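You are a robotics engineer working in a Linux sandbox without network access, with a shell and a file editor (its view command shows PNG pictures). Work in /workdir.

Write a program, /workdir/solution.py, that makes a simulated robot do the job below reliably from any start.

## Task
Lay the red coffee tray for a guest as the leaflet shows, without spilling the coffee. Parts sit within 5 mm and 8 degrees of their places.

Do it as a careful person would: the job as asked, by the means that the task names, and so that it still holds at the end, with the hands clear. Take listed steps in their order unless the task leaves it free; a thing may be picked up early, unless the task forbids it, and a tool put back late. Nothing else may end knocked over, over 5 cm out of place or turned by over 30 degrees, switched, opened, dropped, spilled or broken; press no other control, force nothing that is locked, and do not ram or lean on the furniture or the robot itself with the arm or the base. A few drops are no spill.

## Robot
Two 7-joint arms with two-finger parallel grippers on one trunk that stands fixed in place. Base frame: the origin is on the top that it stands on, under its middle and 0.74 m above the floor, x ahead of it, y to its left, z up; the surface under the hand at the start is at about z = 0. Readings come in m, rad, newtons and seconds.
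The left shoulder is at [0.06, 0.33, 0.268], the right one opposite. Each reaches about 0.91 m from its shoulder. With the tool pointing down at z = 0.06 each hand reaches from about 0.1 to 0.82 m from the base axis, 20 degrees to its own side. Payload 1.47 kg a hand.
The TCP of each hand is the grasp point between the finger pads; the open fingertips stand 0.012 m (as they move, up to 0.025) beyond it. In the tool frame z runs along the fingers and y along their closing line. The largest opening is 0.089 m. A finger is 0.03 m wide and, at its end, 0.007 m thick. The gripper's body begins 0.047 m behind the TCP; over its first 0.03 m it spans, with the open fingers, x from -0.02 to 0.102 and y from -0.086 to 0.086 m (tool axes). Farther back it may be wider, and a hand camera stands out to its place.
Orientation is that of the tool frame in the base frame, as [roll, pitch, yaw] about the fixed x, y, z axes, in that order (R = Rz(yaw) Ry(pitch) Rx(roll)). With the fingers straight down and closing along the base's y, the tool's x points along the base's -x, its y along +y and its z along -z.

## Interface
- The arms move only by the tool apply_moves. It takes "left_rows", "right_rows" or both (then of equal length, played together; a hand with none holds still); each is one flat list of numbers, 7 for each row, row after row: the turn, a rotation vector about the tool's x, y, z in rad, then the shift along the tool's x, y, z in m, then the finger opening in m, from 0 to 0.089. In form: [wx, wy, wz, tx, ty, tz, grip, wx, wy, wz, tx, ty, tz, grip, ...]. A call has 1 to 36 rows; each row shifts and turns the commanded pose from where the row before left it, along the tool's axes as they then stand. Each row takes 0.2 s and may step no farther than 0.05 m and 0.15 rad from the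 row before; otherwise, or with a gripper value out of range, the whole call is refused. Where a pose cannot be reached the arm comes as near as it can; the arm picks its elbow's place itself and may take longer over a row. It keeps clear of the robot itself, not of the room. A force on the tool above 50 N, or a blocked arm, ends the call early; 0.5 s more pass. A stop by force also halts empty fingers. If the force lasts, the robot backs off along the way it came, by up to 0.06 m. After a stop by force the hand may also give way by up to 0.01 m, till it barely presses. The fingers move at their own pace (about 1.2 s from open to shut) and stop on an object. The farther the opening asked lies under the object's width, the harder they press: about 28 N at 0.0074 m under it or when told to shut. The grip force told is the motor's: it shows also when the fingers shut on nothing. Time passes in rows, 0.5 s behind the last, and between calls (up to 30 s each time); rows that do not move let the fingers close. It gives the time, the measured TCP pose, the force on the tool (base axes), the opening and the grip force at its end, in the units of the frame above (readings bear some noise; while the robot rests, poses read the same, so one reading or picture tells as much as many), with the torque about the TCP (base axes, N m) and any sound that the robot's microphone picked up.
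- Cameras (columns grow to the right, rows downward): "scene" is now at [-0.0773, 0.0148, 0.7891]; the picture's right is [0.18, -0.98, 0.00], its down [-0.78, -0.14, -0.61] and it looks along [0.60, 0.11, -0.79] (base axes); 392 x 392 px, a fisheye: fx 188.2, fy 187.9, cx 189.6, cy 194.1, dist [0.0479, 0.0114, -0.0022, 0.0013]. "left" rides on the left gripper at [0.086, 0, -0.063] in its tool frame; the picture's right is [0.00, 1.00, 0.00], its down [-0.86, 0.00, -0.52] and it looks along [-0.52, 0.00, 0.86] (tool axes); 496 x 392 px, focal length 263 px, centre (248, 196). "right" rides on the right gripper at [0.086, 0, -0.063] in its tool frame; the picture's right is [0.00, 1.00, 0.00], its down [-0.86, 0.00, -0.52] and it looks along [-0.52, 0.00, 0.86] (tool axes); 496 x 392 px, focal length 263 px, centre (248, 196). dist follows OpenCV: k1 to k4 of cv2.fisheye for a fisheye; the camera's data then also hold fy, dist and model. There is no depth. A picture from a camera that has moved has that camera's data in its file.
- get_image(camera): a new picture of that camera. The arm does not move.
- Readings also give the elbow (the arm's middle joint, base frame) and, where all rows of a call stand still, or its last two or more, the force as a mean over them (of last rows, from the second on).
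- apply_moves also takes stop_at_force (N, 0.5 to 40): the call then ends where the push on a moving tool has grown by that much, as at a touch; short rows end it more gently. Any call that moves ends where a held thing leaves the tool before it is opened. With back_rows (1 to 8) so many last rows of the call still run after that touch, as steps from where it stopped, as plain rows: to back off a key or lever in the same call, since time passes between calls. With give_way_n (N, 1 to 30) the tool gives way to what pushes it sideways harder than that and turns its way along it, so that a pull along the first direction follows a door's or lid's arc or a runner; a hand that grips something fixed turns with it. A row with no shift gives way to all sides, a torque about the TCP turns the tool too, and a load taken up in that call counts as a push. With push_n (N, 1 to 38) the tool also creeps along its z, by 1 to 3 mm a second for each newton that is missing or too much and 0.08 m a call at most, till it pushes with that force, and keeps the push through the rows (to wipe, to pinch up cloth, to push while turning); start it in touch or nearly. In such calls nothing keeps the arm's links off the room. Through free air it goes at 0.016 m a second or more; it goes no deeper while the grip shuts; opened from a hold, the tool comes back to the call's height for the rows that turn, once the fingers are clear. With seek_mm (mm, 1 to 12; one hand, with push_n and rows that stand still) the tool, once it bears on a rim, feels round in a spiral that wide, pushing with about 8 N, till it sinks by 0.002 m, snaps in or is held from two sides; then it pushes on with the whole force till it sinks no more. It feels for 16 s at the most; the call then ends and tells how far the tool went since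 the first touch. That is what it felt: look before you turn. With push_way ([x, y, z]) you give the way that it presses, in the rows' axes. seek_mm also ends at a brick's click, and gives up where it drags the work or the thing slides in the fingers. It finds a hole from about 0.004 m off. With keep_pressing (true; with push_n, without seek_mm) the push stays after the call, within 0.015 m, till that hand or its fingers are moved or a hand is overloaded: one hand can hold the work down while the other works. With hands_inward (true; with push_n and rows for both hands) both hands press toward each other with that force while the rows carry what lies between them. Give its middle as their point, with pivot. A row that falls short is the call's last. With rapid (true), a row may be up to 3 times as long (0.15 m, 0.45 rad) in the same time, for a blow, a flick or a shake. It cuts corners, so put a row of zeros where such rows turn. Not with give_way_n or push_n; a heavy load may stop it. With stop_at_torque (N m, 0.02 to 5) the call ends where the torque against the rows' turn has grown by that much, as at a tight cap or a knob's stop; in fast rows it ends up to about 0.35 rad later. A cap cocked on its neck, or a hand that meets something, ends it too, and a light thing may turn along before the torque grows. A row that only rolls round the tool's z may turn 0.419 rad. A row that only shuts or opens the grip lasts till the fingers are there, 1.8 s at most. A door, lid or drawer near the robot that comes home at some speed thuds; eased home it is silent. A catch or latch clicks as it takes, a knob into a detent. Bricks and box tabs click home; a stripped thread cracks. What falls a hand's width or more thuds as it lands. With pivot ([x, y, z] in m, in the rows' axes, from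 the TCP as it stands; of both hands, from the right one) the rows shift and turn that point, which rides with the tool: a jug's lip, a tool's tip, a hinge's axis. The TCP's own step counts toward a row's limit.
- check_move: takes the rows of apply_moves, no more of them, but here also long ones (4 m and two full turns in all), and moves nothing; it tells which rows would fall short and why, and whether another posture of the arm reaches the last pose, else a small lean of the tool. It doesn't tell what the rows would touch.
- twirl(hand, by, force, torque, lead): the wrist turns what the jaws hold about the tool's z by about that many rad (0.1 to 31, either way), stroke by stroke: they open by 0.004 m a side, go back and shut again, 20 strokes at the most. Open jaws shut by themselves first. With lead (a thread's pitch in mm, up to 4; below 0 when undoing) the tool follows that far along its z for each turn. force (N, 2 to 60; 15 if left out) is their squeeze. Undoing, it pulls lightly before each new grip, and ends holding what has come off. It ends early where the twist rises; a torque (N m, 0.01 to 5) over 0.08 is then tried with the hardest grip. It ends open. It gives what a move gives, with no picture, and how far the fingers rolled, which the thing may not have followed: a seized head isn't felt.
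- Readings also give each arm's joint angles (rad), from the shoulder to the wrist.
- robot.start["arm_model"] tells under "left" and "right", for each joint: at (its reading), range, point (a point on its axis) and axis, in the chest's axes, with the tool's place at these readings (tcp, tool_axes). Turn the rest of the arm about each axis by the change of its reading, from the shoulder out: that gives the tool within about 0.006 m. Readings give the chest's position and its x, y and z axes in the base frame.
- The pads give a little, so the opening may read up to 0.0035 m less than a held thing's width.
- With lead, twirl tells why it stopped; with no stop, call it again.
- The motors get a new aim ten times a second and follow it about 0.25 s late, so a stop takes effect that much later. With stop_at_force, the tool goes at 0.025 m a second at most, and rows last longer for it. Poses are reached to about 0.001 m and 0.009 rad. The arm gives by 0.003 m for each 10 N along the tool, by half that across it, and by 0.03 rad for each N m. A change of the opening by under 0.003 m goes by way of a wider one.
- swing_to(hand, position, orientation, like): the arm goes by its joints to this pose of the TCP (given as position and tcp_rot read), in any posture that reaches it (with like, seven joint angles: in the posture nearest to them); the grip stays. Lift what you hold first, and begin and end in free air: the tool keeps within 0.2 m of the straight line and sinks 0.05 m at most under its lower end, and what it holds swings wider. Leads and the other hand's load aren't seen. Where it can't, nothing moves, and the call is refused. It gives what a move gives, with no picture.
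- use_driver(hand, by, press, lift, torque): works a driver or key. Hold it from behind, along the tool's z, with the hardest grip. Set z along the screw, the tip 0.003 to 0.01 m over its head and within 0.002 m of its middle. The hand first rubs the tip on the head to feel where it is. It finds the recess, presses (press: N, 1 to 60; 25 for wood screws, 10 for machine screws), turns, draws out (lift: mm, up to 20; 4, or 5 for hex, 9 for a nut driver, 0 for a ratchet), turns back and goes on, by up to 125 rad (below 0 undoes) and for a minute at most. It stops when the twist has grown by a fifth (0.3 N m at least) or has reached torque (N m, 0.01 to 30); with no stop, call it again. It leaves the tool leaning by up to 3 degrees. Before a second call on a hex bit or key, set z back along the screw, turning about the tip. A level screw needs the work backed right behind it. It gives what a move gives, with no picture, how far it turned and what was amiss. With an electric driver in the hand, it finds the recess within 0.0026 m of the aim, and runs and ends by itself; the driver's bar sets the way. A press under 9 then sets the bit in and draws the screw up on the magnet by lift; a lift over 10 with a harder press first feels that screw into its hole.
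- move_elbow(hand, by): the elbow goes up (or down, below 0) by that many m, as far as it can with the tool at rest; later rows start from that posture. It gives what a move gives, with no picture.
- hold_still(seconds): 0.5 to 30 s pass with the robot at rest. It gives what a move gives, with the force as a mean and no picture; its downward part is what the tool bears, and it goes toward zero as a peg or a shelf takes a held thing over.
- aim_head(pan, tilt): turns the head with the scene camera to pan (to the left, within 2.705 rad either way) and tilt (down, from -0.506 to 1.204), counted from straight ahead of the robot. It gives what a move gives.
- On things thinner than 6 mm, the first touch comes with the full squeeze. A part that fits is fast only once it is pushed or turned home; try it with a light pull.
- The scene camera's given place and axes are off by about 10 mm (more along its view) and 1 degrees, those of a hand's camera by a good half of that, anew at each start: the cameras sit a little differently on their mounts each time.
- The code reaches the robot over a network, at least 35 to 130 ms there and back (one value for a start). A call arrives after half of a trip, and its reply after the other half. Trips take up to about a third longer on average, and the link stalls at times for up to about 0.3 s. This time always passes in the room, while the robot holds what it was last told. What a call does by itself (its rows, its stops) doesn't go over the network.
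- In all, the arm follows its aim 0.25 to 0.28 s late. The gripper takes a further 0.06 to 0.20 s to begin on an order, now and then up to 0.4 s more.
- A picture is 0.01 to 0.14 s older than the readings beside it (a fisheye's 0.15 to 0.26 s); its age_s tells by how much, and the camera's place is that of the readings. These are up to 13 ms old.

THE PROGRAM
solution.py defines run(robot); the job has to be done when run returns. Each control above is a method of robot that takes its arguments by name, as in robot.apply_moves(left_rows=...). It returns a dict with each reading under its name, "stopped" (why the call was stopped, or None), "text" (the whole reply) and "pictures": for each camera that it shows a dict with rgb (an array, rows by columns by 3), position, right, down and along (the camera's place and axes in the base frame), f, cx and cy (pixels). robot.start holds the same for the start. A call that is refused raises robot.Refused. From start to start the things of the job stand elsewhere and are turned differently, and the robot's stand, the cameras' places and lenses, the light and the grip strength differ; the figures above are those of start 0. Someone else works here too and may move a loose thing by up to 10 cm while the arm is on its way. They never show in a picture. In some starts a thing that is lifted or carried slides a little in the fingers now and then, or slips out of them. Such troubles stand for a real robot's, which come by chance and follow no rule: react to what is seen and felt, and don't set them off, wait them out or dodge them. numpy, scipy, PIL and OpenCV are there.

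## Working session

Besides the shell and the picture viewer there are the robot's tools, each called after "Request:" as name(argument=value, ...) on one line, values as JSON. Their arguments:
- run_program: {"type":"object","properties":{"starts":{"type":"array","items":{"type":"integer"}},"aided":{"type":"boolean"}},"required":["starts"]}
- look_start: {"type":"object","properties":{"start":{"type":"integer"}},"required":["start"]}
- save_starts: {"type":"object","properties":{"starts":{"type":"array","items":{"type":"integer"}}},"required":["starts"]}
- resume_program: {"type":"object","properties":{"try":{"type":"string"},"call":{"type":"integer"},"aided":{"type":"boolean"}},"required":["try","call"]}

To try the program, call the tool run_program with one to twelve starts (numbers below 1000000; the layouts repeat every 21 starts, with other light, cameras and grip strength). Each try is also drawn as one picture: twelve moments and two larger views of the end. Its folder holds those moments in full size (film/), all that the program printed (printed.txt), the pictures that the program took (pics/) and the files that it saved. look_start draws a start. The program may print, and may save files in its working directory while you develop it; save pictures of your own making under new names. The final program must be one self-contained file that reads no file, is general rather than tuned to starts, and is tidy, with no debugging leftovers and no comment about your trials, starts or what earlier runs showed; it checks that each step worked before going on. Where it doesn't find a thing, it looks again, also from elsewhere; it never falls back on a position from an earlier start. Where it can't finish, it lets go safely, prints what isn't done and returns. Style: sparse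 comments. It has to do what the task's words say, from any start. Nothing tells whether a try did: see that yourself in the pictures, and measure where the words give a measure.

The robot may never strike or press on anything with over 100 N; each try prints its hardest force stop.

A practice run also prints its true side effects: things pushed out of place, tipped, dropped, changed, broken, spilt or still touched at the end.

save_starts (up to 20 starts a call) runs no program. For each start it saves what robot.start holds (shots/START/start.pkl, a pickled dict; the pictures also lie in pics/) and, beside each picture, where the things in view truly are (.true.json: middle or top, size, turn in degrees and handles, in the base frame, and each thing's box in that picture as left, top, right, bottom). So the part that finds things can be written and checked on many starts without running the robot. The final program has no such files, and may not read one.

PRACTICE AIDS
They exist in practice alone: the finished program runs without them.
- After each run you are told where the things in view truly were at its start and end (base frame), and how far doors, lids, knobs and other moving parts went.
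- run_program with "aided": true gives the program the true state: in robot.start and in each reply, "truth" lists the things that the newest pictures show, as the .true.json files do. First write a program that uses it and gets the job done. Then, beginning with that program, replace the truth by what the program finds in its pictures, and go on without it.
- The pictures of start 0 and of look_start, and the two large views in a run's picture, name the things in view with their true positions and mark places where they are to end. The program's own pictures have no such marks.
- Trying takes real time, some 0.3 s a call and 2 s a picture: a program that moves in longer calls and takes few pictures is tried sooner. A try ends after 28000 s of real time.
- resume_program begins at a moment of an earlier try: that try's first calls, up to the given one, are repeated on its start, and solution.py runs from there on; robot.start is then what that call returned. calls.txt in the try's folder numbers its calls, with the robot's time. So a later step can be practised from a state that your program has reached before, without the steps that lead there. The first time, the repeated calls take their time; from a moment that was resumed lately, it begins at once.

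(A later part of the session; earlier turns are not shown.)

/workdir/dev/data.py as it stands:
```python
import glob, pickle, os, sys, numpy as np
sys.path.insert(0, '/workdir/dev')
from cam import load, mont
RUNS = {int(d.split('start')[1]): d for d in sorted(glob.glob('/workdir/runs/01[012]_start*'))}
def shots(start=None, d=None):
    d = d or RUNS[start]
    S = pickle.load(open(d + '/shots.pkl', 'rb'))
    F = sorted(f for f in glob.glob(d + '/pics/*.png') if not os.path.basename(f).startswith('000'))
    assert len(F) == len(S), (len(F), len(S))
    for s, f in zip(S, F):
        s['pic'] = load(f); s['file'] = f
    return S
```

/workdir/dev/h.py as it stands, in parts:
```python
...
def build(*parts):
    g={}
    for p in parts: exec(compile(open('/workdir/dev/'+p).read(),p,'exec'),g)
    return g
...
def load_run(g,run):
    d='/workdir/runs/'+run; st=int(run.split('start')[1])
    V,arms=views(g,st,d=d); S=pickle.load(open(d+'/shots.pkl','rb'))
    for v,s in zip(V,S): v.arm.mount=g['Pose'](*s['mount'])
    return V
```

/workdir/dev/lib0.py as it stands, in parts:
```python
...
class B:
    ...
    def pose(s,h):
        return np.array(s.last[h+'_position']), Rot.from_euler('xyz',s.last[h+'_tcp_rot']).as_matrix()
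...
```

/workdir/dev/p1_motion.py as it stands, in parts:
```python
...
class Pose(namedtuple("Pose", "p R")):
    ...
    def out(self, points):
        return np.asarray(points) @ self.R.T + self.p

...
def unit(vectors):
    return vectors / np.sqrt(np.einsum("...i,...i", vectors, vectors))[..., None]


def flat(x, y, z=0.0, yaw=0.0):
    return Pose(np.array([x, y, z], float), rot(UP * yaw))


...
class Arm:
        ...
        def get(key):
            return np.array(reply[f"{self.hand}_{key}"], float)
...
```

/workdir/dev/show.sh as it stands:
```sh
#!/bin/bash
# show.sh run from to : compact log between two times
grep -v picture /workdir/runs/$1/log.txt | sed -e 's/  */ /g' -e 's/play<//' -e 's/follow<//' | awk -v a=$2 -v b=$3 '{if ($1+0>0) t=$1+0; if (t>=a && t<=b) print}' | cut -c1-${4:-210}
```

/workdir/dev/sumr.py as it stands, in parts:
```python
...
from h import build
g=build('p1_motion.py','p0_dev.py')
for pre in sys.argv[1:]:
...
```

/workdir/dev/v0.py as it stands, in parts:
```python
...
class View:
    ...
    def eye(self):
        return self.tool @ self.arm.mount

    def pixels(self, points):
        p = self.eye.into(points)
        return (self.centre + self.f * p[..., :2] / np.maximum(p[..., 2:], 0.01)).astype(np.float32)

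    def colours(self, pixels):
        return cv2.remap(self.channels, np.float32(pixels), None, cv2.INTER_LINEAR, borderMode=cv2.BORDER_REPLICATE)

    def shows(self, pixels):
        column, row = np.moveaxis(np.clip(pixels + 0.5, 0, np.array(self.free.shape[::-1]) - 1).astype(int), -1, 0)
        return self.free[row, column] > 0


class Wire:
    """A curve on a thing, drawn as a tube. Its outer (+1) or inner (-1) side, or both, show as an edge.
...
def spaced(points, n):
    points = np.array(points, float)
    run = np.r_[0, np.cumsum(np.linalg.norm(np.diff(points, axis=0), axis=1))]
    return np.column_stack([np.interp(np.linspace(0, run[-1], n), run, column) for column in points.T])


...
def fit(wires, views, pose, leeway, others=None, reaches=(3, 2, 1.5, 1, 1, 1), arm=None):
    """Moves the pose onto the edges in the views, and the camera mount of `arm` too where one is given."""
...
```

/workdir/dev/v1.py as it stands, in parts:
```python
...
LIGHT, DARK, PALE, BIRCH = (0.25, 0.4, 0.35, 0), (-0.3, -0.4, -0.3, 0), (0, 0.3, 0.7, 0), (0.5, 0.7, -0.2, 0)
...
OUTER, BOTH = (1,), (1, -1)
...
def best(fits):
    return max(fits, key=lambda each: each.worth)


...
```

```bash
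cd /workdir && dev/show.sh 023_start60 455 490 230 | tail -24; echo; dev/show.sh 023_start61 455 490 230 | tail -14; tail -22 runs/023_start60/calls.txt | cut -c1-150
```

```text
 462.8 r look<look_from<look_at p[0.5468 0.0725 0.1609] e[ 0.3 0.2 -0.1] q[ 0.69 0.61 0. 1.38 0. 1.15 -0. ] F[ 0. -0.4 -0.4] w0.0887 g0.0 ([0.554, 0.078, 0.001], 3.0, 0) 
 465.0 r swing<travel<look_from p[0.5453 0.0816 0.1604] e[ 0.2 -0.3 -0.6] q[ 0.71 0.63 -0.01 1.35 0. 1.16 1.11] F[-0.6 0.1 -0.5] w0.0887 g0.0 ([0.554, 0.078, 0.001], 3.0, 0) 
 466.1 r look<look_from<look_at p[0.5453 0.0816 0.1606] e[ 0.2 -0.3 -0.4] q[ 0.71 0.63 -0.01 1.35 0. 1.16 1.11] F[-0.4 -0.2 0.1] w0.0887 g0.1 ([0.554, 0.078, 0.001], 3.0, 0) 
 locate stirrer p[0.5536 0.0781 0.0002] yaw 3.4 tilt 0.0 seen 1.00 met 1.00 err [-0.4 0.1 0.2] 0.4 true tilt 0
 still tray p[ 0.4506 -0.0135 0. ] yaw 166.0 tilt 0.0 seen 0.52 met 0.78 err [ 0.6 -0.5 0. ] -0.0 true tilt 0
 still cup p[ 0.4758 -0.0377 0.0103] yaw 127.1 tilt 0.0 seen 1.00 met 0.91 err [0.3 0.3 0.8] 0.1 true tilt 0
 still saucer p[ 0.4741 -0.0377 0.0051] yaw 15.7 tilt 0.0 seen 0.44 met 0.98 err [0.1 0.3 0.1] 0.0 true tilt 0
 still sugar p[0.3866 0.0137 0.0046] yaw 6.4 tilt 0.0 seen 1.00 met 0.92 err [-0.4 -0.3 -0.4] 0.0 true tilt 0
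 off stirrer [-77.8 -47.9 -18.8] [17.4 0. ]
plan stirrer left 28 0.34 [-0.304 0. 0.043] [ 0.6 0.59 -0.15 1.86 0.13 0.7 0.44] [0.008 0. 0.025]
 469.2 r swing<travel<park p[ 0.5098 -0.4212 0.2998] e[-0.2 -1. -0.2] q[ 0.48 -0.09 -0.65 1.92 -0.05 1.3 -0.16] F[-0.3 0.5 -0.2] w0.0887 g0.0 ([0.554, 0.078, 0.001], 3.0, 0) 
 471.6 l swing<travel<pick p[0.5617 0.0793 0.1597] e[ 0.1 0.7 -0.3] q[ 0.61 0.37 -0.17 1.77 0.07 1.01 0.48] F[-0.9 0. -0.8] w0.0888 g0.1 ([0.554, 0.078, 0.001], 3.0, 0) 
 473.4 l move p[0.5616 0.0794 0.1254] e[-0. 0.8 0. ] q[ 0.61 0.41 -0.16 1.81 0.08 0.92 0.47] F[-0.1 -0.5 0.2] w0.0888 g0.2 ([0.554, 0.078, 0.001], 3.0, 0) 
 474.8 l move p[0.5618 0.0789 0.045 ] e[0.2 0.3 0.6] q[ 0.59 0.55 -0.14 1.85 0.1 0.75 0.45] F[0.2 0. 0.4] w0.0195 g0.0 ([0.554, 0.078, 0.001], 3.0, 0) 
 475.7 l set_grip<pick p[0.5618 0.079 0.0455] e[0.2 0.4 1.1] q[ 0.59 0.55 -0.14 1.86 0.1 0.75 0.45] F[ 0. 0.1 -1.2] w0.0195 g0.0 ([0.554, 0.078, 0.001], 3.0, 0) 
 476.4 l settle<pick p[0.5615 0.0779 0.0443] e[ 0. -0.4 0.9] q[ 0.59 0.55 -0.14 1.85 0.1 0.74 0.46] F[-0.5 -1.1 0. ] w0.0195 g0.0 ([0.554, 0.078, 0.001], 3.0, 0) 
 477.2 l settle<pick p[0.5618 0.079 0.0443] e[0.2 0.3 0.8] q[ 0.59 0.55 -0.14 1.86 0.1 0.74 0.45] F[ 0.1 -0.2 -0.3] w0.0195 g0.1 ([0.554, 0.078, 0.001], 3.0, 0) 
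 478.4 l look<pick<shift p[0.5618 0.0789 0.0443] e[0.2 0.2 0.8] q[ 0.59 0.55 -0.14 1.86 0.1 0.74 0.45] F[ 0.3 -0.3 -0.5] w0.0195 g0.1 ([0.554, 0.078, 0.001], 3.0, 0) 
 still stirrer p[0.5537 0.0784 0.0005] yaw 3.3 tilt 0.0 seen 1.00 met 1.00 err [-0.3 0.4 0.5] 0.3 true tilt 0
 480.3 l feel<pick p[0.5621 0.0785 0.0253] e[ 0.5 -0.2 0.8] q[ 0.58 0.59 -0.13 1.86 0.11 0.7 0.45] F[ 0.4 -0.4 -0.1] w0.0195 g0.1 ([0.554, 0.078, 0.001], 3.0, 0) 
 481.7 l set_grip<pick p[0.5627 0.0785 0.0263] e[ 1.1 -0.2 1.8] q[ 0.58 0.59 -0.13 1.85 0.11 0.7 0.45] F[ 0.4 -0.5 3.1] w0.0003 g21.9 ([0.554, 0.078, 0.001], 3.0, 0) 
 482.8 l move p[0.5618 0.0785 0.0295] e[ 0.2 -0.2 -16. ] q[ 0.58 0.58 -0.13 1.86 0.11 0.71 0.45] F[ 0.4 -0.7 -0.4] w0.0003 g23.0 ([0.553, 0.078, 0.001], 3.0, 0) stopped in row 3 (left hand): the held thing left the tool; the comma
 484.7 l move p[0.5616 0.0794 0.1596] e[-0.2 0.9 -0.4] q[ 0.59 0.37 -0.15 1.77 0.06 1.01 0.48] F[ 0.2 0.5 -0.1] w0.0003 g22.8 ([0.553, 0.078, 0.001], 3.0, 0) 
 487.1 l swing<travel<park p[0.5105 0.469 0.2992] e[ 0.5 -1. -0.8] q[ 0.48 -0.04 -0.76 1.87 -0.03 1.3 -0.28] F[-0.4 0. -0.7] w0.0003 g22.4 ([0.553, 0.078, 0.001], 3.0, 0) 

 locate stirrer p[0.4257 0.2521 0.0054] yaw 40.1 tilt 0.0 seen 1.00 met 1.00 err [-0.3 0.1 0.4] 0.1 true tilt 0
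 off stirrer [-249.9 47.9 -13.6] [-46.7 0. ]
plan stirrer left 48 0.74 [-2.326 -0.1 0.043] [ 0.6 0.11 -0.38 2.6 0.09 0.44 0.84] [0. 0. 0.025]
 463.3 l swing<travel<pick p[0.4266 0.2524 0.1599] e[ 0.9 0.3 -0.1] q[ 0.66 -0.25 -0.44 2.48 -0.14 0.89 1.02] F[-0.9 0. 0. ] w0.0882 g0.1 ([0.426, 0.252, 0.006], 40.0, 0) 
 464.2 l move p[0.4269 0.2522 0.1306] e[1.2 0.1 0. ] q[ 0.66 -0.19 -0.45 2.52 -0.11 0.79 1. ] F[-1. -0.1 0.1] w0.0882 g0.0 ([0.426, 0.252, 0.006], 40.0, 0) 
 465.6 l move p[0.426 0.2522 0.0501] e[0.3 0.1 0.5] q[ 0.66 0.04 -0.45 2.6 0.04 0.51 0.88] F[ 0.1 -0.3 -0.5] w0.0195 g0.0 ([0.426, 0.252, 0.006], 40.0, 0) 
 466.4 l set_grip<pick p[0.426 0.2522 0.0504] e[0.3 0.1 0.8] q[ 0.66 0.04 -0.45 2.6 0.04 0.51 0.88] F[ 0.1 0.6 -0.2] w0.0195 g0.1 ([0.426, 0.252, 0.006], 40.0, 0) 
 467.6 l look<pick<shift p[0.426 0.2522 0.0504] e[0.3 0.1 0.8] q[ 0.66 0.04 -0.45 2.6 0.04 0.51 0.88] F[ 0. -0.5 -1.1] w0.0195 g0.0 ([0.426, 0.252, 0.006], 40.0, 0) 
 still stirrer p[0.4256 0.2523 0.0054] yaw 40.1 tilt 0.0 seen 1.00 met 1.00 err [-0.4 0.3 0.4] 0.1 true tilt 0
 469.5 l feel<pick p[0.4264 0.2524 0.0309] e[0.7 0.3 0.3] q[ 0.66 0.11 -0.43 2.6 0.11 0.44 0.83] F[0.9 0.1 0.7] w0.0195 g0.0 ([0.426, 0.252, 0.006], 40.0, 0) 
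 470.9 l set_grip<pick p[0.4264 0.2524 0.0312] e[0.7 0.3 0.6] q[ 0.66 0.11 -0.43 2.6 0.1 0.44 0.83] F[ 0.1 -1.5 1.2] w0.0 g22.6 ([0.426, 0.252, 0.006], 40.0, 0) 
 472.0 l move p[0.4259 0.2521 0.0375] e[ 0.2 -0. -14.1] q[ 0.66 0.09 -0.44 2.6 0.08 0.46 0.85] F[1.1 0.1 0.3] w0.0 g22.7 ([0.426, 0.252, 0.006], 40.0, 0) stopped in row 3 (left hand): the held thing left the tool; the commanded po
 473.7 l move p[0.425 0.2524 0.1596] e[-0.9 0.3 -0.4] q[ 0.62 -0.26 -0.4 2.5 -0.13 0.88 1.02] F[ 0.2 -0.5 0.5] w0.0 g22.6 ([0.426, 0.252, 0.006], 40.0, 0) 
 476.0 l swing<travel<park p[0.5102 0.4703 0.3005] e[0.2 0.3 0.5] q[ 0.46 -0.04 -0.74 1.86 -0.03 1.3 -0.28] F[-0.8 -0.9 -0.2] w0.0 g22.1 ([0.426, 0.252, 0.006], 40.0, 0) 
338 459.5 s hold_still
339 459.6 s get_image
340 461.7 s swing_to
341 462.8 s hold_still
342 462.9 s get_image
343 465.0 s swing_to
344 466.1 s hold_still
345 466.2 s get_image
346 469.2 s swing_to
347 471.6 s swing_to
348 473.4 s apply_moves
349 474.8 s apply_moves
350 475.7 s apply_moves
351 476.4 s apply_moves
352 477.2 s apply_moves
353 478.4 s hold_still
354 478.4 s get_image
355 480.3 s apply_moves
356 481.7 s apply_moves
357 482.8 s apply_moves
358 484.7 s apply_moves
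359 487.1 s swing_to
```

View /workdir/dev/v.png

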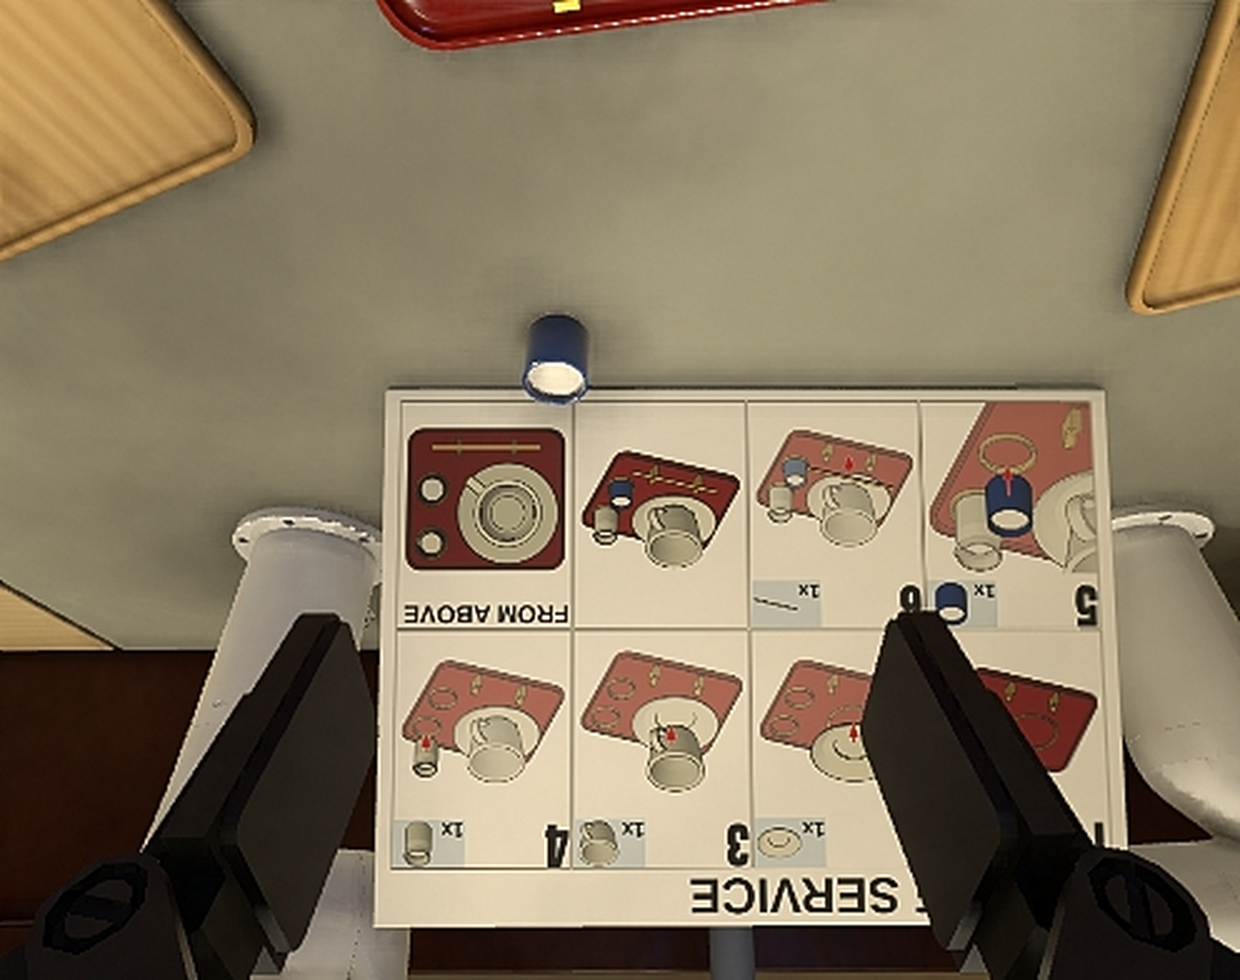

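```bash
cd /workdir && cat > solution.py <<'E'
def run(robot):
    def show(tag, r):
        t = [x for x in r.get("truth") or [] if "stirrer" in x["name"]]
        print(tag, r["left_position"], r["left_wrist_force"], r["left_width"], r["left_grasp_force"], r["stopped"], [(x["centre"], x["size"], x["yaw"], x["tilt"]) for x in t])
    go = lambda rows, **k: robot.apply_moves(left_rows=[float(v) for row in rows for v in row], **k)
    show("down", go([[0, 0, 0, 0, 0, 0.003, 0.02]] * 6))
    show("push", go([[0, 0, 0, 0, 0, 0, 0.02]] * 3, push_n=5))
    show("shut", go([[0, 0, 0, 0, 0, 0, 0.0]], push_n=5))
    show("lift", go([[0, 0, 0, 0, 0, -0.004, 0.0]] * 8))
    show("pic", robot.get_image(camera="left"))
E
```

```text
(no output)
```

Request:
resume_program(try="023_start60", call=354, aided=true)

```text
start 60: the program crashed; ended at 484 s after 5 calls; force stops 0; side effects: none; picture: runs/024_start60/film.png
truly, at the start (base frame, m): coffee tray middle [0.45, -0.013, 0.013], turned 166.0 degrees; guest saucer middle [0.583, -0.273, 0.016], turned -71.0 degrees; guest cup middle [0.373, -0.266, 0.039], turned 146.0 degrees; little milk pot middle [0.468, 0.463, 0.024], turned -123.0 degrees; little sugar pot middle [0.605, 0.179, 0.017], turned 2.0 degrees; birch stirrer middle [0.489, 0.237, 0.02], turned 69.0 degrees; china tray middle [0.491, -0.255, 0.006], turned 85.0 degrees; coffee service leaflet middle [0.185, -0.04, 0.133], turned 89.0 degrees; sugar tray middle [0.438, 0.257, 0.013], turned 69.0 degrees
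truly, at the end (base frame, m): coffee tray middle [0.45, -0.013, 0.013], turned 166.0 degrees; guest saucer middle [0.474, -0.038, 0.015], turned -56.0 degrees; guest cup middle [0.468, -0.028, 0.044], turned 127.0 degrees; little milk pot middle [0.372, -0.051, 0.029], turned 165.0 degrees; little sugar pot middle [0.387, 0.014, 0.022], turned -1.0 degrees; birch stirrer middle [0.553, 0.078, 0.001], turned 3.0 degrees; sugar tray middle [0.438, 0.257, 0.013], turned 69.0 degrees; china tray middle [0.491, -0.255, 0.006], turned 85.0 degrees; coffee service leaflet middle [0.185, -0.04, 0.133], turned 89.0 degrees
down [0.562, 0.0788, 0.0254] [-0.4, 0.6, -0.1] 0.0196 0.1 None [([0.554, 0.078, 0.001], [0.14, 0.006, 0.002], 3.0, 0)]
push [0.5623, 0.0787, 0.0253] [-4.4, 2.0, 7.7] 0.0196 0.6 None [([0.554, 0.078, 0.001], [0.14, 0.006, 0.002], 3.0, 0)]
shut [0.5632, 0.0783, 0.0261] [0.4, 0.9, 5.5] 0.0001 22.2 None [([0.554, 0.078, 0.001], [0.14, 0.006, 0.002], 3.0, 0)]
lift [0.5622, 0.0783, 0.0303] [1.0, -0.3, 0.7] 0.0001 21.5 stopped in row 4 (left hand): the held thing left the tool; the commanded pose is now the measured one [([0.553, 0.078, 0.001], [0.14, 0.006, 0.002], 3.0, 0)]
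Traceback (most recent call last):
  File "solution.py", line 10, in run
    show("pic", robot.get_image(camera="left"))
    ~~~~^^^^^^^^^^^^^^^^^^^^^^^^^^^^^^^^^^^^^^^
  File "solution.py", line 4, in show
    print(tag, r["left_position"], r["left_wrist_force"], r["left_width"], r["left_grasp_force"], r["stopped"], [(x["centre"], x["size"], x["yaw"], x["tilt"]) for x in t])
               ~^^^^^^^^^^^^^^^^^
KeyError: 'left_position'
```

```bash
cd /workdir && grep -h "set_grip<pick" runs/022_start44/log.txt | tail -1 | cut -c1-260; cat > solution.py <<'E'
def run(robot):
    def show(tag, r):
        t = [x for x in r.get("truth") or [] if "stirrer" in x["name"]]
        print(tag, r["left_position"], r["left_wrist_force"], r["left_width"], r["left_grasp_force"], (r["stopped"] or "")[:70], [(x["centre"], x["yaw"], x["tilt"]) for x in t])
    go = lambda rows, **k: robot.apply_moves(left_rows=[float(v) for row in rows for v in row], **k)
    show("down", go([[0, 0, 0, 0, 0, 0.0032, 0.02]] * 6))
    show("near", go([[0, 0, 0, 0, 0, 0, 0.009]]))
    show("shut", go([[0, 0, 0, 0, 0, 0, 0.0045]]))
    show("lift", go([[0, 0, 0, 0, 0, -0.004, 0.0045]] * 8))
    show("still", robot.hold_still(seconds=2))
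    robot.get_image(camera="left")
E
```

```text
 330.2 l play<set_grip<pick                     p[0.5149 0.3713 0.0392] e[0.8 0.1 0.4] q[ 0.58  0.52 -0.73  2.07  0.48  0.94  1.46] F[ 0.3  0.  -0.9] w0.0059 g24.4 ([0.514, 0.363, 0.021], 109.0, 2) 
```

Request:
resume_program(try="023_start60", call=354, aided=true)

```text
start 60: the program ran to its end; ended at 486 s after 6 calls; force stops 0; side effects: none; picture: runs/025_start60/film.png
truly, at the start (base frame, m): coffee tray middle [0.45, -0.013, 0.013], turned 166.0 degrees; guest saucer middle [0.583, -0.273, 0.016], turned -71.0 degrees; guest cup middle [0.373, -0.266, 0.039], turned 146.0 degrees; little milk pot middle [0.468, 0.463, 0.024], turned -123.0 degrees; little sugar pot middle [0.605, 0.179, 0.017], turned 2.0 degrees; birch stirrer middle [0.489, 0.237, 0.02], turned 69.0 degrees; china tray middle [0.491, -0.255, 0.006], turned 85.0 degrees; coffee service leaflet middle [0.185, -0.04, 0.133], turned 89.0 degrees; sugar tray middle [0.438, 0.257, 0.013], turned 69.0 degrees
truly, at the end (base frame, m): coffee tray middle [0.45, -0.013, 0.013], turned 166.0 degrees; guest saucer middle [0.474, -0.038, 0.015], turned -56.0 degrees; guest cup middle [0.468, -0.028, 0.044], turned 127.0 degrees; little milk pot middle [0.372, -0.051, 0.029], turned 165.0 degrees; little sugar pot middle [0.387, 0.014, 0.022], turned -1.0 degrees; birch stirrer middle [0.554, 0.078, 0.001], turned 3.0 degrees; sugar tray middle [0.438, 0.257, 0.013], turned 69.0 degrees; china tray middle [0.491, -0.255, 0.006], turned 85.0 degrees; coffee service leaflet middle [0.185, -0.04, 0.133], turned 89.0 degrees
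down [0.5619, 0.0787, 0.0252] [0.3, 0.0, 1.8] 0.0196 0.1  [([0.554, 0.078, 0.001], 3.0, 0)]
near [0.5619, 0.0784, 0.025] [0.5, -0.4, 1.9] 0.0089 0.4  [([0.554, 0.078, 0.001], 3.0, 0)]
shut [0.5625, 0.0785, 0.0262] [-0.5, 0.3, 2.6] 0.0001 3.2  [([0.554, 0.078, 0.001], 3.0, 0)]
lift [0.5604, 0.0792, 0.0292] [0.0, -0.5, 1.0] 0.0042 0.0 stopped in row 3 (left hand): the held thing left the tool; the comman [([0.554, 0.078, 0.001], 3.0, 0)]
still [0.5606, 0.0792, 0.0295] [0.7, 0.1, 1.1] 0.0042 0.0  [([0.554, 0.078, 0.001], 3.0, 0)]
```

```bash
cd /workdir && cat > solution.py <<'E'
def run(robot):
    def show(tag, r):
        t = [x for x in r.get("truth") or [] if "stirrer" in x["name"]]
        print(tag, r["left_position"], r["left_tcp_rot"], r["left_wrist_force"], r["left_width"], r["left_grasp_force"], (r["stopped"] or "")[:70], [(x["centre"], x["yaw"], x["tilt"]) for x in t])
        return r
    go = lambda rows, **k: robot.apply_moves(left_rows=[float(v) for row in rows for v in row], **k)
    show("down", go([[0, 0, 0, 0, 0, 0.003, 0.012]] * 6))
    for force in (12, 22, 35):
        show("push", go([[0, 0, 0, 0, 0, 0, 0.012]] * 4, push_n=force))
        r = show("shut", go([[0, 0, 0, 0, 0, 0, 0.0]], push_n=force))
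        if r["left_width"] > 0.0015:
            break
        show("open", go([[0, 0, 0, 0, 0, 0, 0.012]]))
    show("lift", go([[0, 0, 0, 0, 0, -0.004, 0.0]] * 8))
    show("still", robot.hold_still(seconds=2))
    robot.get_image(camera="left")
E
```

```text
(no output)
```

Request:
resume_program(try="023_start60", call=354, aided=true)

```text
start 60: the program ran to its end; ended at 507 s after 13 calls; force stops 0; side effects: none; picture: runs/026_start60/film.png
truly, at the start (base frame, m): coffee tray middle [0.45, -0.013, 0.013], turned 166.0 degrees; guest saucer middle [0.583, -0.273, 0.016], turned -71.0 degrees; guest cup middle [0.373, -0.266, 0.039], turned 146.0 degrees; little milk pot middle [0.468, 0.463, 0.024], turned -123.0 degrees; little sugar pot middle [0.605, 0.179, 0.017], turned 2.0 degrees; birch stirrer middle [0.489, 0.237, 0.02], turned 69.0 degrees; china tray middle [0.491, -0.255, 0.006], turned 85.0 degrees; coffee service leaflet middle [0.185, -0.04, 0.133], turned 89.0 degrees; sugar tray middle [0.438, 0.257, 0.013], turned 69.0 degrees
truly, at the end (base frame, m): coffee tray middle [0.451, -0.014, 0.013], turned 166.0 degrees; guest saucer middle [0.474, -0.038, 0.015], turned -56.0 degrees; guest cup middle [0.468, -0.028, 0.044], turned 127.0 degrees; little milk pot middle [0.372, -0.051, 0.029], turned 165.0 degrees; little sugar pot middle [0.387, 0.014, 0.022], turned -1.0 degrees; birch stirrer middle [0.555, 0.076, 0.001], turned 1.0 degrees; sugar tray middle [0.438, 0.257, 0.013], turned 69.0 degrees; china tray middle [0.491, -0.255, 0.006], turned 85.0 degrees; coffee service leaflet middle [0.185, -0.04, 0.133], turned 89.0 degrees
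down [0.5617, 0.0787, 0.0252] [-3.14, 0.0, 0.057] [0.4, -0.3, 0.2] 0.0115 0.1  [([0.554, 0.078, 0.001], 3.0, 0)]
push [0.5622, 0.0785, 0.025] [-3.14, 0.0, 0.057] [-5.2, 2.3, 12.3] 0.012 1.0  [([0.554, 0.078, 0.001], 3.0, 0)]
shut [0.565, 0.0776, 0.0259] [3.14, -0.005, 0.058] [-0.6, 1.7, 12.0] 0.0 5.3  [([0.554, 0.077, 0.001], 3.0, 0)]
open [0.5649, 0.0776, 0.0269] [3.14, -0.003, 0.058] [-0.1, 0.7, 2.0] 0.012 0.2  [([0.554, 0.081, 0.001], 3.0, 8)]
push [0.565, 0.0773, 0.0251] [-3.138, 0.0, 0.056] [-13.5, 4.9, 24.0] 0.013 2.8  [([0.554, 0.079, 0.001], 3.0, 0)]
shut [0.57, 0.0746, 0.026] [3.129, -0.007, 0.054] [-3.0, 0.8, 22.2] 0.0 1.7  [([0.557, 0.074, 0.001], 1.0, 0)]
open [0.5702, 0.0742, 0.0271] [3.129, -0.007, 0.054] [-0.8, -0.1, 1.4] 0.0116 0.0  [([0.557, 0.08, 0.001], 1.0, 0)]
push [0.5753, 0.075, 0.0252] [3.138, -0.005, 0.056] [-8.4, 7.3, 32.7] 0.0136 3.0  [([0.562, 0.077, 0.001], 1.0, 2)]
shut [0.5771, 0.0717, 0.0258] [3.129, -0.009, 0.054] [-4.5, 2.1, 31.5] 0.0001 22.4  [([0.563, 0.072, 0.001], 1.0, 1)]
open [0.5774, 0.0721, 0.0271] [3.129, -0.009, 0.054] [0.6, -0.7, 2.6] 0.0118 0.0  [([0.562, 0.077, 0.001], 1.0, 0)]
lift [0.5692, 0.0748, 0.0308] [-3.14, 0.0, 0.058] [-0.1, -0.1, -0.4] 0.0 22.4 stopped in row 8 (left hand): the held thing left the tool; the comman [([0.555, 0.076, 0.001], 1.0, 0)]
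still [0.5693, 0.0748, 0.031] [-3.14, 0.0, 0.058] [-0.2, -0.4, -0.4] 0.0 23.3  [([0.555, 0.076, 0.001], 1.0, 0)]
```

```bash
cd /workdir && cat > solution.py <<'E'
def run(robot):
    def show(tag, r):
        t = [x for x in r.get("truth") or [] if "stirrer" in x["name"]]
        print(tag, r["left_position"], r["left_wrist_force"], r["left_width"], r["left_grasp_force"], (r["stopped"] or "")[:70], [(x["centre"], x["yaw"], x["tilt"]) for x in t])
        return r
    go = lambda rows, **k: robot.apply_moves(left_rows=[float(v) for row in rows for v in row], **k)
    for w in (0.0064, 0.006, 0.0056, 0.0052):
        show("down", go([[0, 0, 0, 0, 0, 0.0032, 0.012]] * 6))
        show(f"shut {w}", go([[0, 0, 0, 0, 0, 0, w]]))
        r = show("lift", go([[0, 0, 0, 0, 0, -0.0032, w]] * 6))
        if [x for x in r["truth"] if "stirrer" in x["name"]][0]["centre"][2] > 0.01:
            break
        go([[0, 0, 0, 0, 0, (r["left_position"][2] - 0.0443) * bool(r["stopped"]), 0.012]])
    show("still", robot.hold_still(seconds=2))
    robot.get_image(camera="left")
E
```

```text
(no output)
```

Request:
resume_program(try="023_start60", call=354, aided=true)

```text
start 60: the program ran to its end; ended at 504 s after 18 calls; force stops 0; side effects: none; picture: runs/027_start60/film.png
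truly, at the start (base frame, m): coffee tray middle [0.45, -0.013, 0.013], turned 166.0 degrees; guest saucer middle [0.583, -0.273, 0.016], turned -71.0 degrees; guest cup middle [0.373, -0.266, 0.039], turned 146.0 degrees; little milk pot middle [0.468, 0.463, 0.024], turned -123.0 degrees; little sugar pot middle [0.605, 0.179, 0.017], turned 2.0 degrees; birch stirrer middle [0.489, 0.237, 0.02], turned 69.0 degrees; china tray middle [0.491, -0.255, 0.006], turned 85.0 degrees; coffee service leaflet middle [0.185, -0.04, 0.133], turned 89.0 degrees; sugar tray middle [0.438, 0.257, 0.013], turned 69.0 degrees
truly, at the end (base frame, m): coffee tray middle [0.45, -0.013, 0.013], turned 166.0 degrees; guest saucer middle [0.474, -0.038, 0.015], turned -56.0 degrees; guest cup middle [0.468, -0.028, 0.044], turned 127.0 degrees; little milk pot middle [0.372, -0.051, 0.029], turned 165.0 degrees; little sugar pot middle [0.387, 0.014, 0.022], turned -1.0 degrees; birch stirrer middle [0.553, 0.078, 0.001], turned 3.0 degrees; sugar tray middle [0.438, 0.257, 0.013], turned 69.0 degrees; china tray middle [0.491, -0.255, 0.006], turned 85.0 degrees; coffee service leaflet middle [0.185, -0.04, 0.133], turned 89.0 degrees
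down [0.5618, 0.0787, 0.0251] [0.7, -0.2, 1.8] 0.0115 0.1  [([0.554, 0.078, 0.001], 3.0, 0)]
shut 0.0064 [0.5621, 0.0784, 0.0258] [-1.2, 0.8, 3.8] 0.0039 0.3  [([0.554, 0.078, 0.001], 3.0, 0)]
lift [0.5612, 0.079, 0.0432] [0.2, 0.0, 0.8] 0.005 0.1  [([0.553, 0.078, 0.001], 3.0, 0)]
down [0.5614, 0.0786, 0.0252] [-0.1, 0.8, 3.5] 0.0119 0.0  [([0.553, 0.078, 0.001], 3.0, 0)]
shut 0.006 [0.5612, 0.0789, 0.025] [0.4, 1.3, 3.4] 0.0065 0.4  [([0.553, 0.078, 0.001], 3.0, 0)]
lift [0.5615, 0.0787, 0.0428] [0.2, -0.4, -0.2] 0.0065 0.1  [([0.553, 0.078, 0.001], 3.0, 0)]
down [0.5617, 0.0784, 0.0252] [0.8, -0.1, 2.2] 0.0126 0.1  [([0.553, 0.078, 0.001], 3.0, 0)]
shut 0.0056 [0.5621, 0.0783, 0.0265] [-0.5, 1.0, 4.8] 0.0023 0.2  [([0.553, 0.078, 0.001], 3.0, 0)]
lift [0.561, 0.0792, 0.0427] [0.3, 0.0, 0.3] 0.0046 0.1  [([0.553, 0.078, 0.001], 3.0, 0)]
down [0.5615, 0.0787, 0.0251] [-0.6, 1.3, 3.2] 0.0116 0.0  [([0.553, 0.078, 0.001], 3.0, 0)]
shut 0.0052 [0.5617, 0.0787, 0.025] [-0.8, -0.1, 2.9] 0.0047 0.5  [([0.553, 0.078, 0.001], 3.0, 0)]
lift [0.5614, 0.0788, 0.043] [0.5, 0.4, 0.0] 0.0059 0.1  [([0.553, 0.078, 0.001], 3.0, 0)]
still [0.5614, 0.0788, 0.043] [0.0, 0.2, -0.1] 0.0117 0.1  [([0.553, 0.078, 0.001], 3.0, 0)]
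```

```bash
cd /workdir && cat > solution.py <<'E'
import numpy as np
from scipy.spatial.transform import Rotation as Ro
def run(robot):
    def show(tag, r):
        t = [x for x in r.get("truth") or [] if "stirrer" in x["name"]]
        print(tag, r["left_position"], r["left_wrist_force"], r["left_width"], r["left_grasp_force"], (r["stopped"] or "")[:70], [(x["centre"], x["yaw"], x["tilt"]) for x in t])
        return r
    go = lambda rows, **k: robot.apply_moves(left_rows=[float(v) for row in rows for v in row], **k)
    def to(r, z, w, n=6, **k):
        R = Ro.from_euler("xyz", r["left_tcp_rot"]).as_matrix()
        d = R.T @ np.array([0, 0, z - r["left_position"][2]]) / n
        return go([[0, 0, 0, *d, w]] * n, **k)
    r = go([[0, 0, 0, 0, 0, 0, 0.016]])
    a = 0
    for da in (0.2, 0.3, 0.25):
        a += da
        r = go([[0, -da / 3, 0, 0, 0, 0, 0.016]] * 3)
        r = show(f"down {a}", to(r, 0.02, 0.016, 16, stop_at_force=2.5))
        r = show("shut", go([[0, 0, 0, 0, 0, 0, 0]]))
        r = show("lift", to(r, 0.045, 0))
        if [x for x in r["truth"] if "stirrer" in x["name"]][0]["centre"][2] > 0.008:
            r = to(r, 0.02, 0.0, 16, stop_at_force=2.5)
        r = go([[0, 0, 0, 0, 0, 0, 0.016]])
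        r = to(r, 0.045, 0.016)
    robot.get_image(camera="left")
E
```

```text
(no output)
```

Request:
resume_program(try="023_start60", call=354, aided=true)

```text
start 60: the program ran to its end; ended at 521 s after 23 calls; force stops 0; side effects: none; picture: runs/028_start60/film.png
truly, at the start (base frame, m): coffee tray middle [0.45, -0.013, 0.013], turned 166.0 degrees; guest saucer middle [0.583, -0.273, 0.016], turned -71.0 degrees; guest cup middle [0.373, -0.266, 0.039], turned 146.0 degrees; little milk pot middle [0.468, 0.463, 0.024], turned -123.0 degrees; little sugar pot middle [0.605, 0.179, 0.017], turned 2.0 degrees; birch stirrer middle [0.489, 0.237, 0.02], turned 69.0 degrees; china tray middle [0.491, -0.255, 0.006], turned 85.0 degrees; coffee service leaflet middle [0.185, -0.04, 0.133], turned 89.0 degrees; sugar tray middle [0.438, 0.257, 0.013], turned 69.0 degrees
truly, at the end (base frame, m): coffee tray middle [0.45, -0.013, 0.013], turned 166.0 degrees; guest saucer middle [0.474, -0.038, 0.015], turned -56.0 degrees; guest cup middle [0.468, -0.028, 0.044], turned 127.0 degrees; little milk pot middle [0.372, -0.051, 0.029], turned 165.0 degrees; little sugar pot middle [0.387, 0.014, 0.022], turned -1.0 degrees; birch stirrer middle [0.554, 0.079, 0.001], turned 3.0 degrees; sugar tray middle [0.438, 0.257, 0.013], turned 69.0 degrees; china tray middle [0.491, -0.255, 0.006], turned 85.0 degrees; coffee service leaflet middle [0.185, -0.04, 0.133], turned 89.0 degrees
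down 0.2 [0.562, 0.078, 0.0278] [-0.8, 0.4, 0.7] 0.0155 0.0 stopped in row 13 (left hand): the force on the tool changed by as muc [([0.554, 0.078, 0.001], 3.0, 0)]
shut [0.562, 0.078, 0.0278] [0.2, -0.4, 0.0] 0.0058 26.6  [([0.554, 0.078, 0.001], 3.0, 2)]
lift [0.5615, 0.0782, 0.0444] [0.7, -0.2, 0.5] 0.0058 27.2  [([0.553, 0.078, 0.018], 3.0, 2)]
down 0.5 [0.5616, 0.0789, 0.0293] [-0.3, -0.8, 1.3] 0.0159 0.0 stopped in row 13 (left hand): the force on the tool changed by as muc [([0.554, 0.078, 0.001], 3.0, 0)]
shut [0.5616, 0.0789, 0.0292] [0.8, 0.3, -0.4] 0.006 26.9  [([0.554, 0.079, 0.001], 3.0, 0)]
lift [0.5609, 0.079, 0.0453] [-0.2, 0.4, -0.2] 0.006 26.9  [([0.553, 0.079, 0.017], 3.0, 0)]
down 0.75 [0.559, 0.08, 0.0288] [-0.4, 0.2, 0.8] 0.016 0.0 stopped in row 13 (left hand): the force on the tool changed by as muc [([0.554, 0.078, 0.001], 3.0, 0)]
shut [0.559, 0.0801, 0.0287] [-0.1, 0.4, 0.1] 0.0062 27.1  [([0.554, 0.079, 0.001], 3.0, 0)]
lift [0.5591, 0.0795, 0.0448] [-0.1, 0.7, -0.4] 0.0062 26.6  [([0.554, 0.079, 0.017], 3.0, 0)]
```

```bash
cd /workdir && cat dev/h.py; dev/show.sh 023_start55 225 330 200 | grep -v "^ *[0-9.]* [lr] \(swing\|look\|move\)" | head -20; grep -c picture runs/023_start55/log.txt; grep -n "picture" runs/023_start55/log.txt | tail -32 | cut -c1-80 | head -14
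```

```text
"""offline harness"""
import sys, types, numpy as np, pickle
sys.path.insert(0,'/workdir/dev')
import data
from cam import mont
def build(*parts):
    g={}
    for p in parts: exec(compile(open('/workdir/dev/'+p).read(),p,'exec'),g)
    return g
class FakeArm:
    def __init__(s,g,hand): s.hand=hand; s.mount=None
def views(g,st,mounts=None,d=None):
    arms={h:FakeArm(g,h) for h in ('left','right')}
    if mounts:
        for h in arms: arms[h].mount=g['Pose'](*mounts[h])
    out=[]
    for s in data.shots(st,d):
        a=arms[s['hand']]; a.pose=g['Pose'](s['p'],s['R']); a.width=s['width']
        if a.mount is None: a.mount=a.pose.inverse()@g['Pose'](s['pic']['position'],np.column_stack([s['pic'][k] for k in ('right','down','along')])); a.mount=g['Pose'](a.mount.p,g['rot'](g['rotvec'](a.mount.R))); a.given=a.mount
        v=g['View'](s['pic'],a); v.tag=s['tag']; v.raw=s['pic']['rgb']; v.info=s['truth']; v.start=st
        v.truth={n:g['true_pose'](n,t) for n,t in s['truth'].items()}
        out.append(v)
    return out,arms

import cv2
def draw(v,wires,pose,n=None,scale=3,edges=True,size=None,others=None):
    im=np.clip(v.channels[...,:3]*110,0,255).astype(np.uint8)
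    uv=np.vstack([v.pixels(pose.out(w.points)) for w in wires]); c=np.round((uv.min(0)+uv.max(0))/2)
    n=n or int(min((uv.max(0)-uv.min(0)).max()+30,480))//2*2+1
    if size: scale=size/n
    im=cv2.resize(cv2.getRectSubPix(im,(n,n),(float(c[0]),float(c[1]))),None,fx=scale,fy=scale,interpolation=cv2.INTER_CUBIC)
    def to(p): return (int(((p[0]-c[0]+n/2)*scale-.5)*16),int(((p[1]-c[1]+n/2)*scale-.5)*16))
    for w in wires:
        E=w.edges(v,pose,1,others)
        for e,P in zip(E,pose.out(w.points)):
            if not e[0]: continue
            for side in (w.sides if len(w.sides)==1 else (0,)):
                p=v.pixels(P+e[3:6]/np.linalg.norm(e[3:6])*side*w.radius)
                cv2.circle(im,to(p),20,(0,255,0) if abs(e[1])<0.9 and e[2]>0.5 else (255,0,255),-1,cv2.LINE_AA,4)
    return im

def load_run(g,run):
    d='/workdir/runs/'+run; st=int(run.split('start')[1])
    V,arms=views(g,st,d=d); S=pickle.load(open(d+'/shots.pkl','rb'))
    for v,s in zip(V,S): v.arm.mount=g['Pose'](*s['mount'])
    return V
 locate milk p[0.3886 0.1382 0.0049] yaw 140.3 tilt 0.0 seen 1.00 met 0.06 err [82.6 39.2 11.9] -56.7 true tilt 90
 locate milk p[ 0.4111 -0.0368 0.0131] yaw -33.6 tilt 0.0 seen 1.00 met 0.14 err [ 105.1 -135.8 20.1] 129.4 true tilt 90
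 locate milk p[0.3623 0.2985 0.0073] yaw 139.4 tilt 0.0 seen 1.00 met 0.10 err [ 56.3 199.5 14.3] -57.6 true tilt 90
 locate milk p[ 0.348 -0.4278 0.0003] yaw -55.2 tilt 0.0 seen 1.00 met 0.17 err [ 42. -526.8 7.3] 107.8 true tilt 90
57
124:       picture 25 cup pick<shift<lay
131:       picture 26 cup carry<_dropping<shift
142:       picture 27 cup look_from<look_at<locate
145:       picture 28 cup look_from<look_at<locate
148:       picture 29 cup look_from<look_at<locate
155:       picture 30 milk look_from<look_at<locate
158:       picture 31 milk look_from<look_at<locate
161:       picture 32 milk look_from<look_at<locate
172:       picture 33 milk pick<shift<lay
186:       picture 34 milk look_from<look_at<locate
189:       picture 35 milk look_from<look_at<locate
192:       picture 36 milk look_from<look_at<locate
196:       picture 37 milk look_from<look_at<locate
199:       picture 38 milk look_from<look_at<locate
```

```bash
cd /workdir/dev && cat > /tmp/t1.py <<'E'
import sys; sys.path.insert(0,'/workdir/dev')
from h import *
g=build('p1_motion.py','p0_dev.py','v0.py','v1.py')
ims=[]
for run in ('023_start55','023_start56'):
    V=load_run(g,run)
    c=np.array(V[-1].info['milk']['centre']); print(V[-1].info['milk'])
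    for i,v in enumerate(V):
        if v.info.get('milk',{}).get('tilt',0)<60: continue
        px=v.pixels(c[None])
        if not v.shows(px)[0]: continue
        im=cv2.resize(cv2.getRectSubPix(v.raw,(100,100),tuple(map(float,px[0]))),(250,250),interpolation=cv2.INTER_CUBIC)
        cv2.putText(im,f"{run[-2:]} {i}",(3,15),0,0.5,(255,255,0),1); ims.append(im)
print(len(ims))
while len(ims)%5: ims.append(0*ims[0])
cv2.imwrite('/workdir/dev/v.png',np.vstack([np.hstack(ims[i:i+5]) for i in range(0,min(len(ims),20),5)])[...,::-1])
E
python3 /tmp/t1.py
```

```text
{'name': 'little milk pot', 'centre': [0.306, 0.099, 0.017], 'size': [0.034, 0.034, 0.048], 'yaw': -163.0, 'tilt': 90, 'foot_top_z': [-0.005, 0.039]}
{'name': 'little milk pot', 'centre': [0.363, -0.197, 0.017], 'size': [0.034, 0.034, 0.048], 'yaw': 177.0, 'tilt': 90, 'foot_top_z': [-0.001, 0.035]}
24
```

View /workdir/dev/v.png

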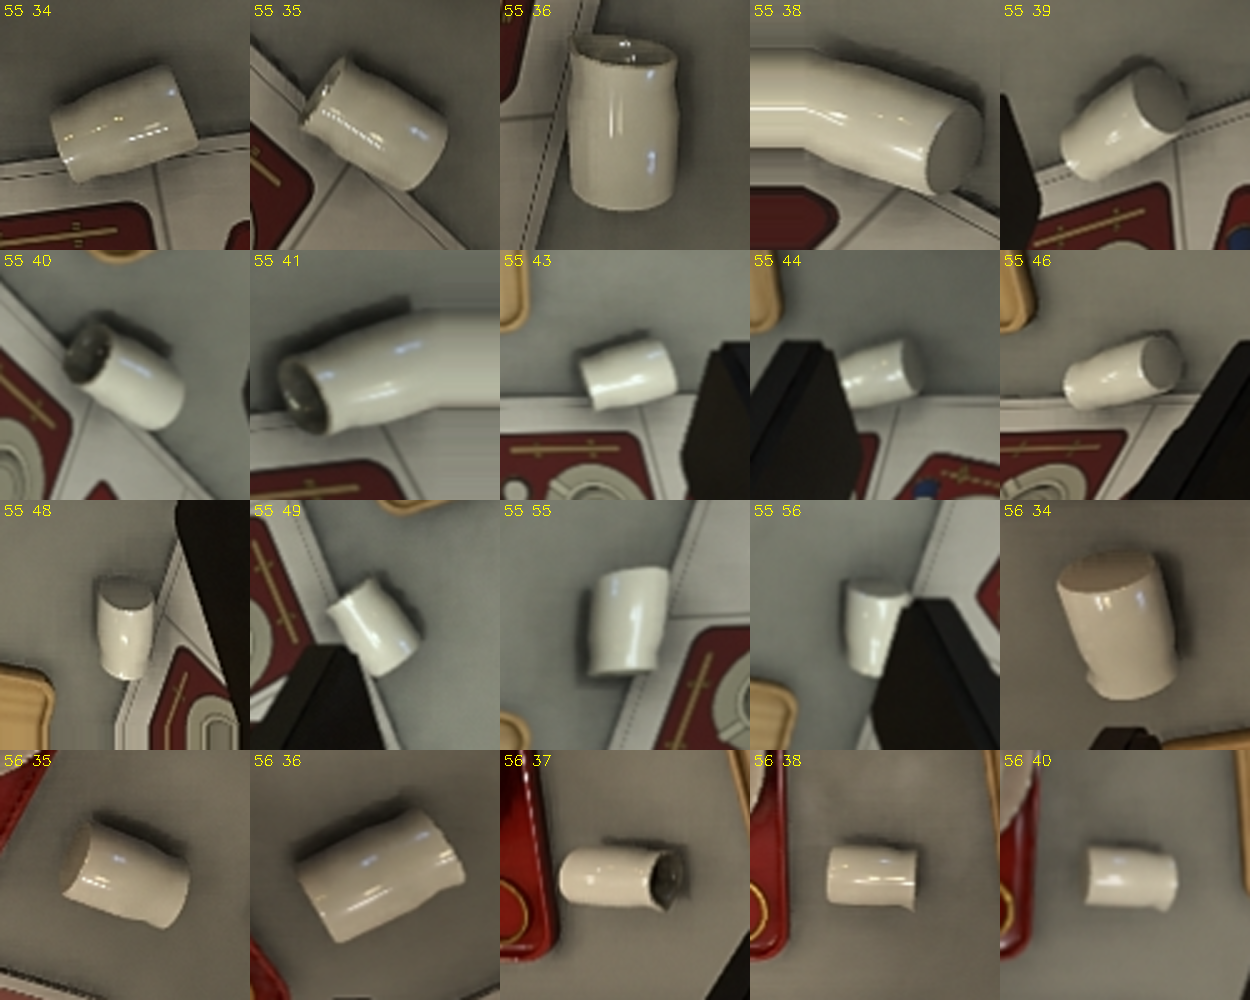

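```bash
cd /workdir/dev && cat > /tmp/t2.py <<'E'
import sys; sys.path.insert(0,'/workdir/dev')
from h import *
g=build('p1_motion.py','p0_dev.py','v0.py','v1.py'); globals().update({k:v for k,v in g.items() if not k.startswith('__')})
for run in ('023_start55','023_start56'):
    V=load_run(g,run); c=np.array(V[-1].info['milk']['centre']); W=V[34:37]
    w=Wire(spaced([[-0.012,0,0.017],[0.008,0,0.017]],12),0.017,BOTH,LIGHT,0.1)
    f=best(fit([w],W,flat(c[0],c[1],0,a),[0.002,0.002,0.001,0,0,0.1],None,(5,3,2,1.5,1)) for a in np.arange(0,np.pi,0.2))
    print(run,f.pose.p,np.degrees(f.pose.yaw),f.met)
    for v in W:
        s=''
        for side in (1,-1):
          s+=' |'
          for x in np.arange(-0.022,0.0221,0.004):
            P=f.pose.out([x,0,0.017]); ac=unit(np.cross(f.pose.R[:,0],v.eye.p-P))*side
            r=np.arange(0.012,0.021,0.0001); col=v.colours(v.pixels(P+r[:,None]*ac)[None])[0]@np.float32(LIGHT)
            d=col[:-8]-col[8:]; s+=f' {r[d.argmax()+4]*1000:4.1f}'
        print(s)
E
python3 /tmp/t2.py
```

```text
023_start55 [ 0.3056  0.0989 -0.0002] 102.44487027325444 1.0
 | 14.3 17.8 18.2 17.5 17.5 16.9 17.1 17.0 15.6 14.9 14.4 12.4 | 16.2 16.0 15.8 15.9 16.5 16.5 16.9 17.0 16.0 15.9 15.8 16.4
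 | 14.1 18.0 17.8 17.6 17.5 17.3 17.2 16.8 15.7 14.8 14.4 14.1 | 15.5 15.8 16.1 16.3 16.5 16.6 16.9 16.9 15.7 15.5 16.0 14.1
 | 17.5 17.9 17.5 17.9 17.5 17.1 16.7 17.0 15.8 14.6 14.2 14.5 | 15.7 15.8 15.9 16.0 16.8 16.9 17.0 17.1 16.4 15.9 16.7 16.7
023_start56 [ 0.3622 -0.197  -0.    ] 88.0718249529355 1.0
 | 15.2 15.0 15.8 16.7 17.2 17.5 17.5 17.4 17.4 17.5 18.1 16.5 | 16.9 17.5 15.5 16.2 16.8 16.6 16.3 16.8 16.5 16.2 16.2 16.3
 | 15.5 15.2 15.5 16.5 17.2 17.3 17.2 17.2 17.6 17.6 17.4 15.8 | 16.2 15.4 15.5 16.4 16.8 16.9 16.9 16.7 16.8 16.3 16.4 16.3
 | 15.9 15.3 15.5 16.4 17.3 17.2 17.4 17.4 17.4 17.6 17.6 12.4 | 16.0 15.1 15.0 15.9 16.6 16.7 16.6 16.6 16.5 16.4 16.4 16.1
```

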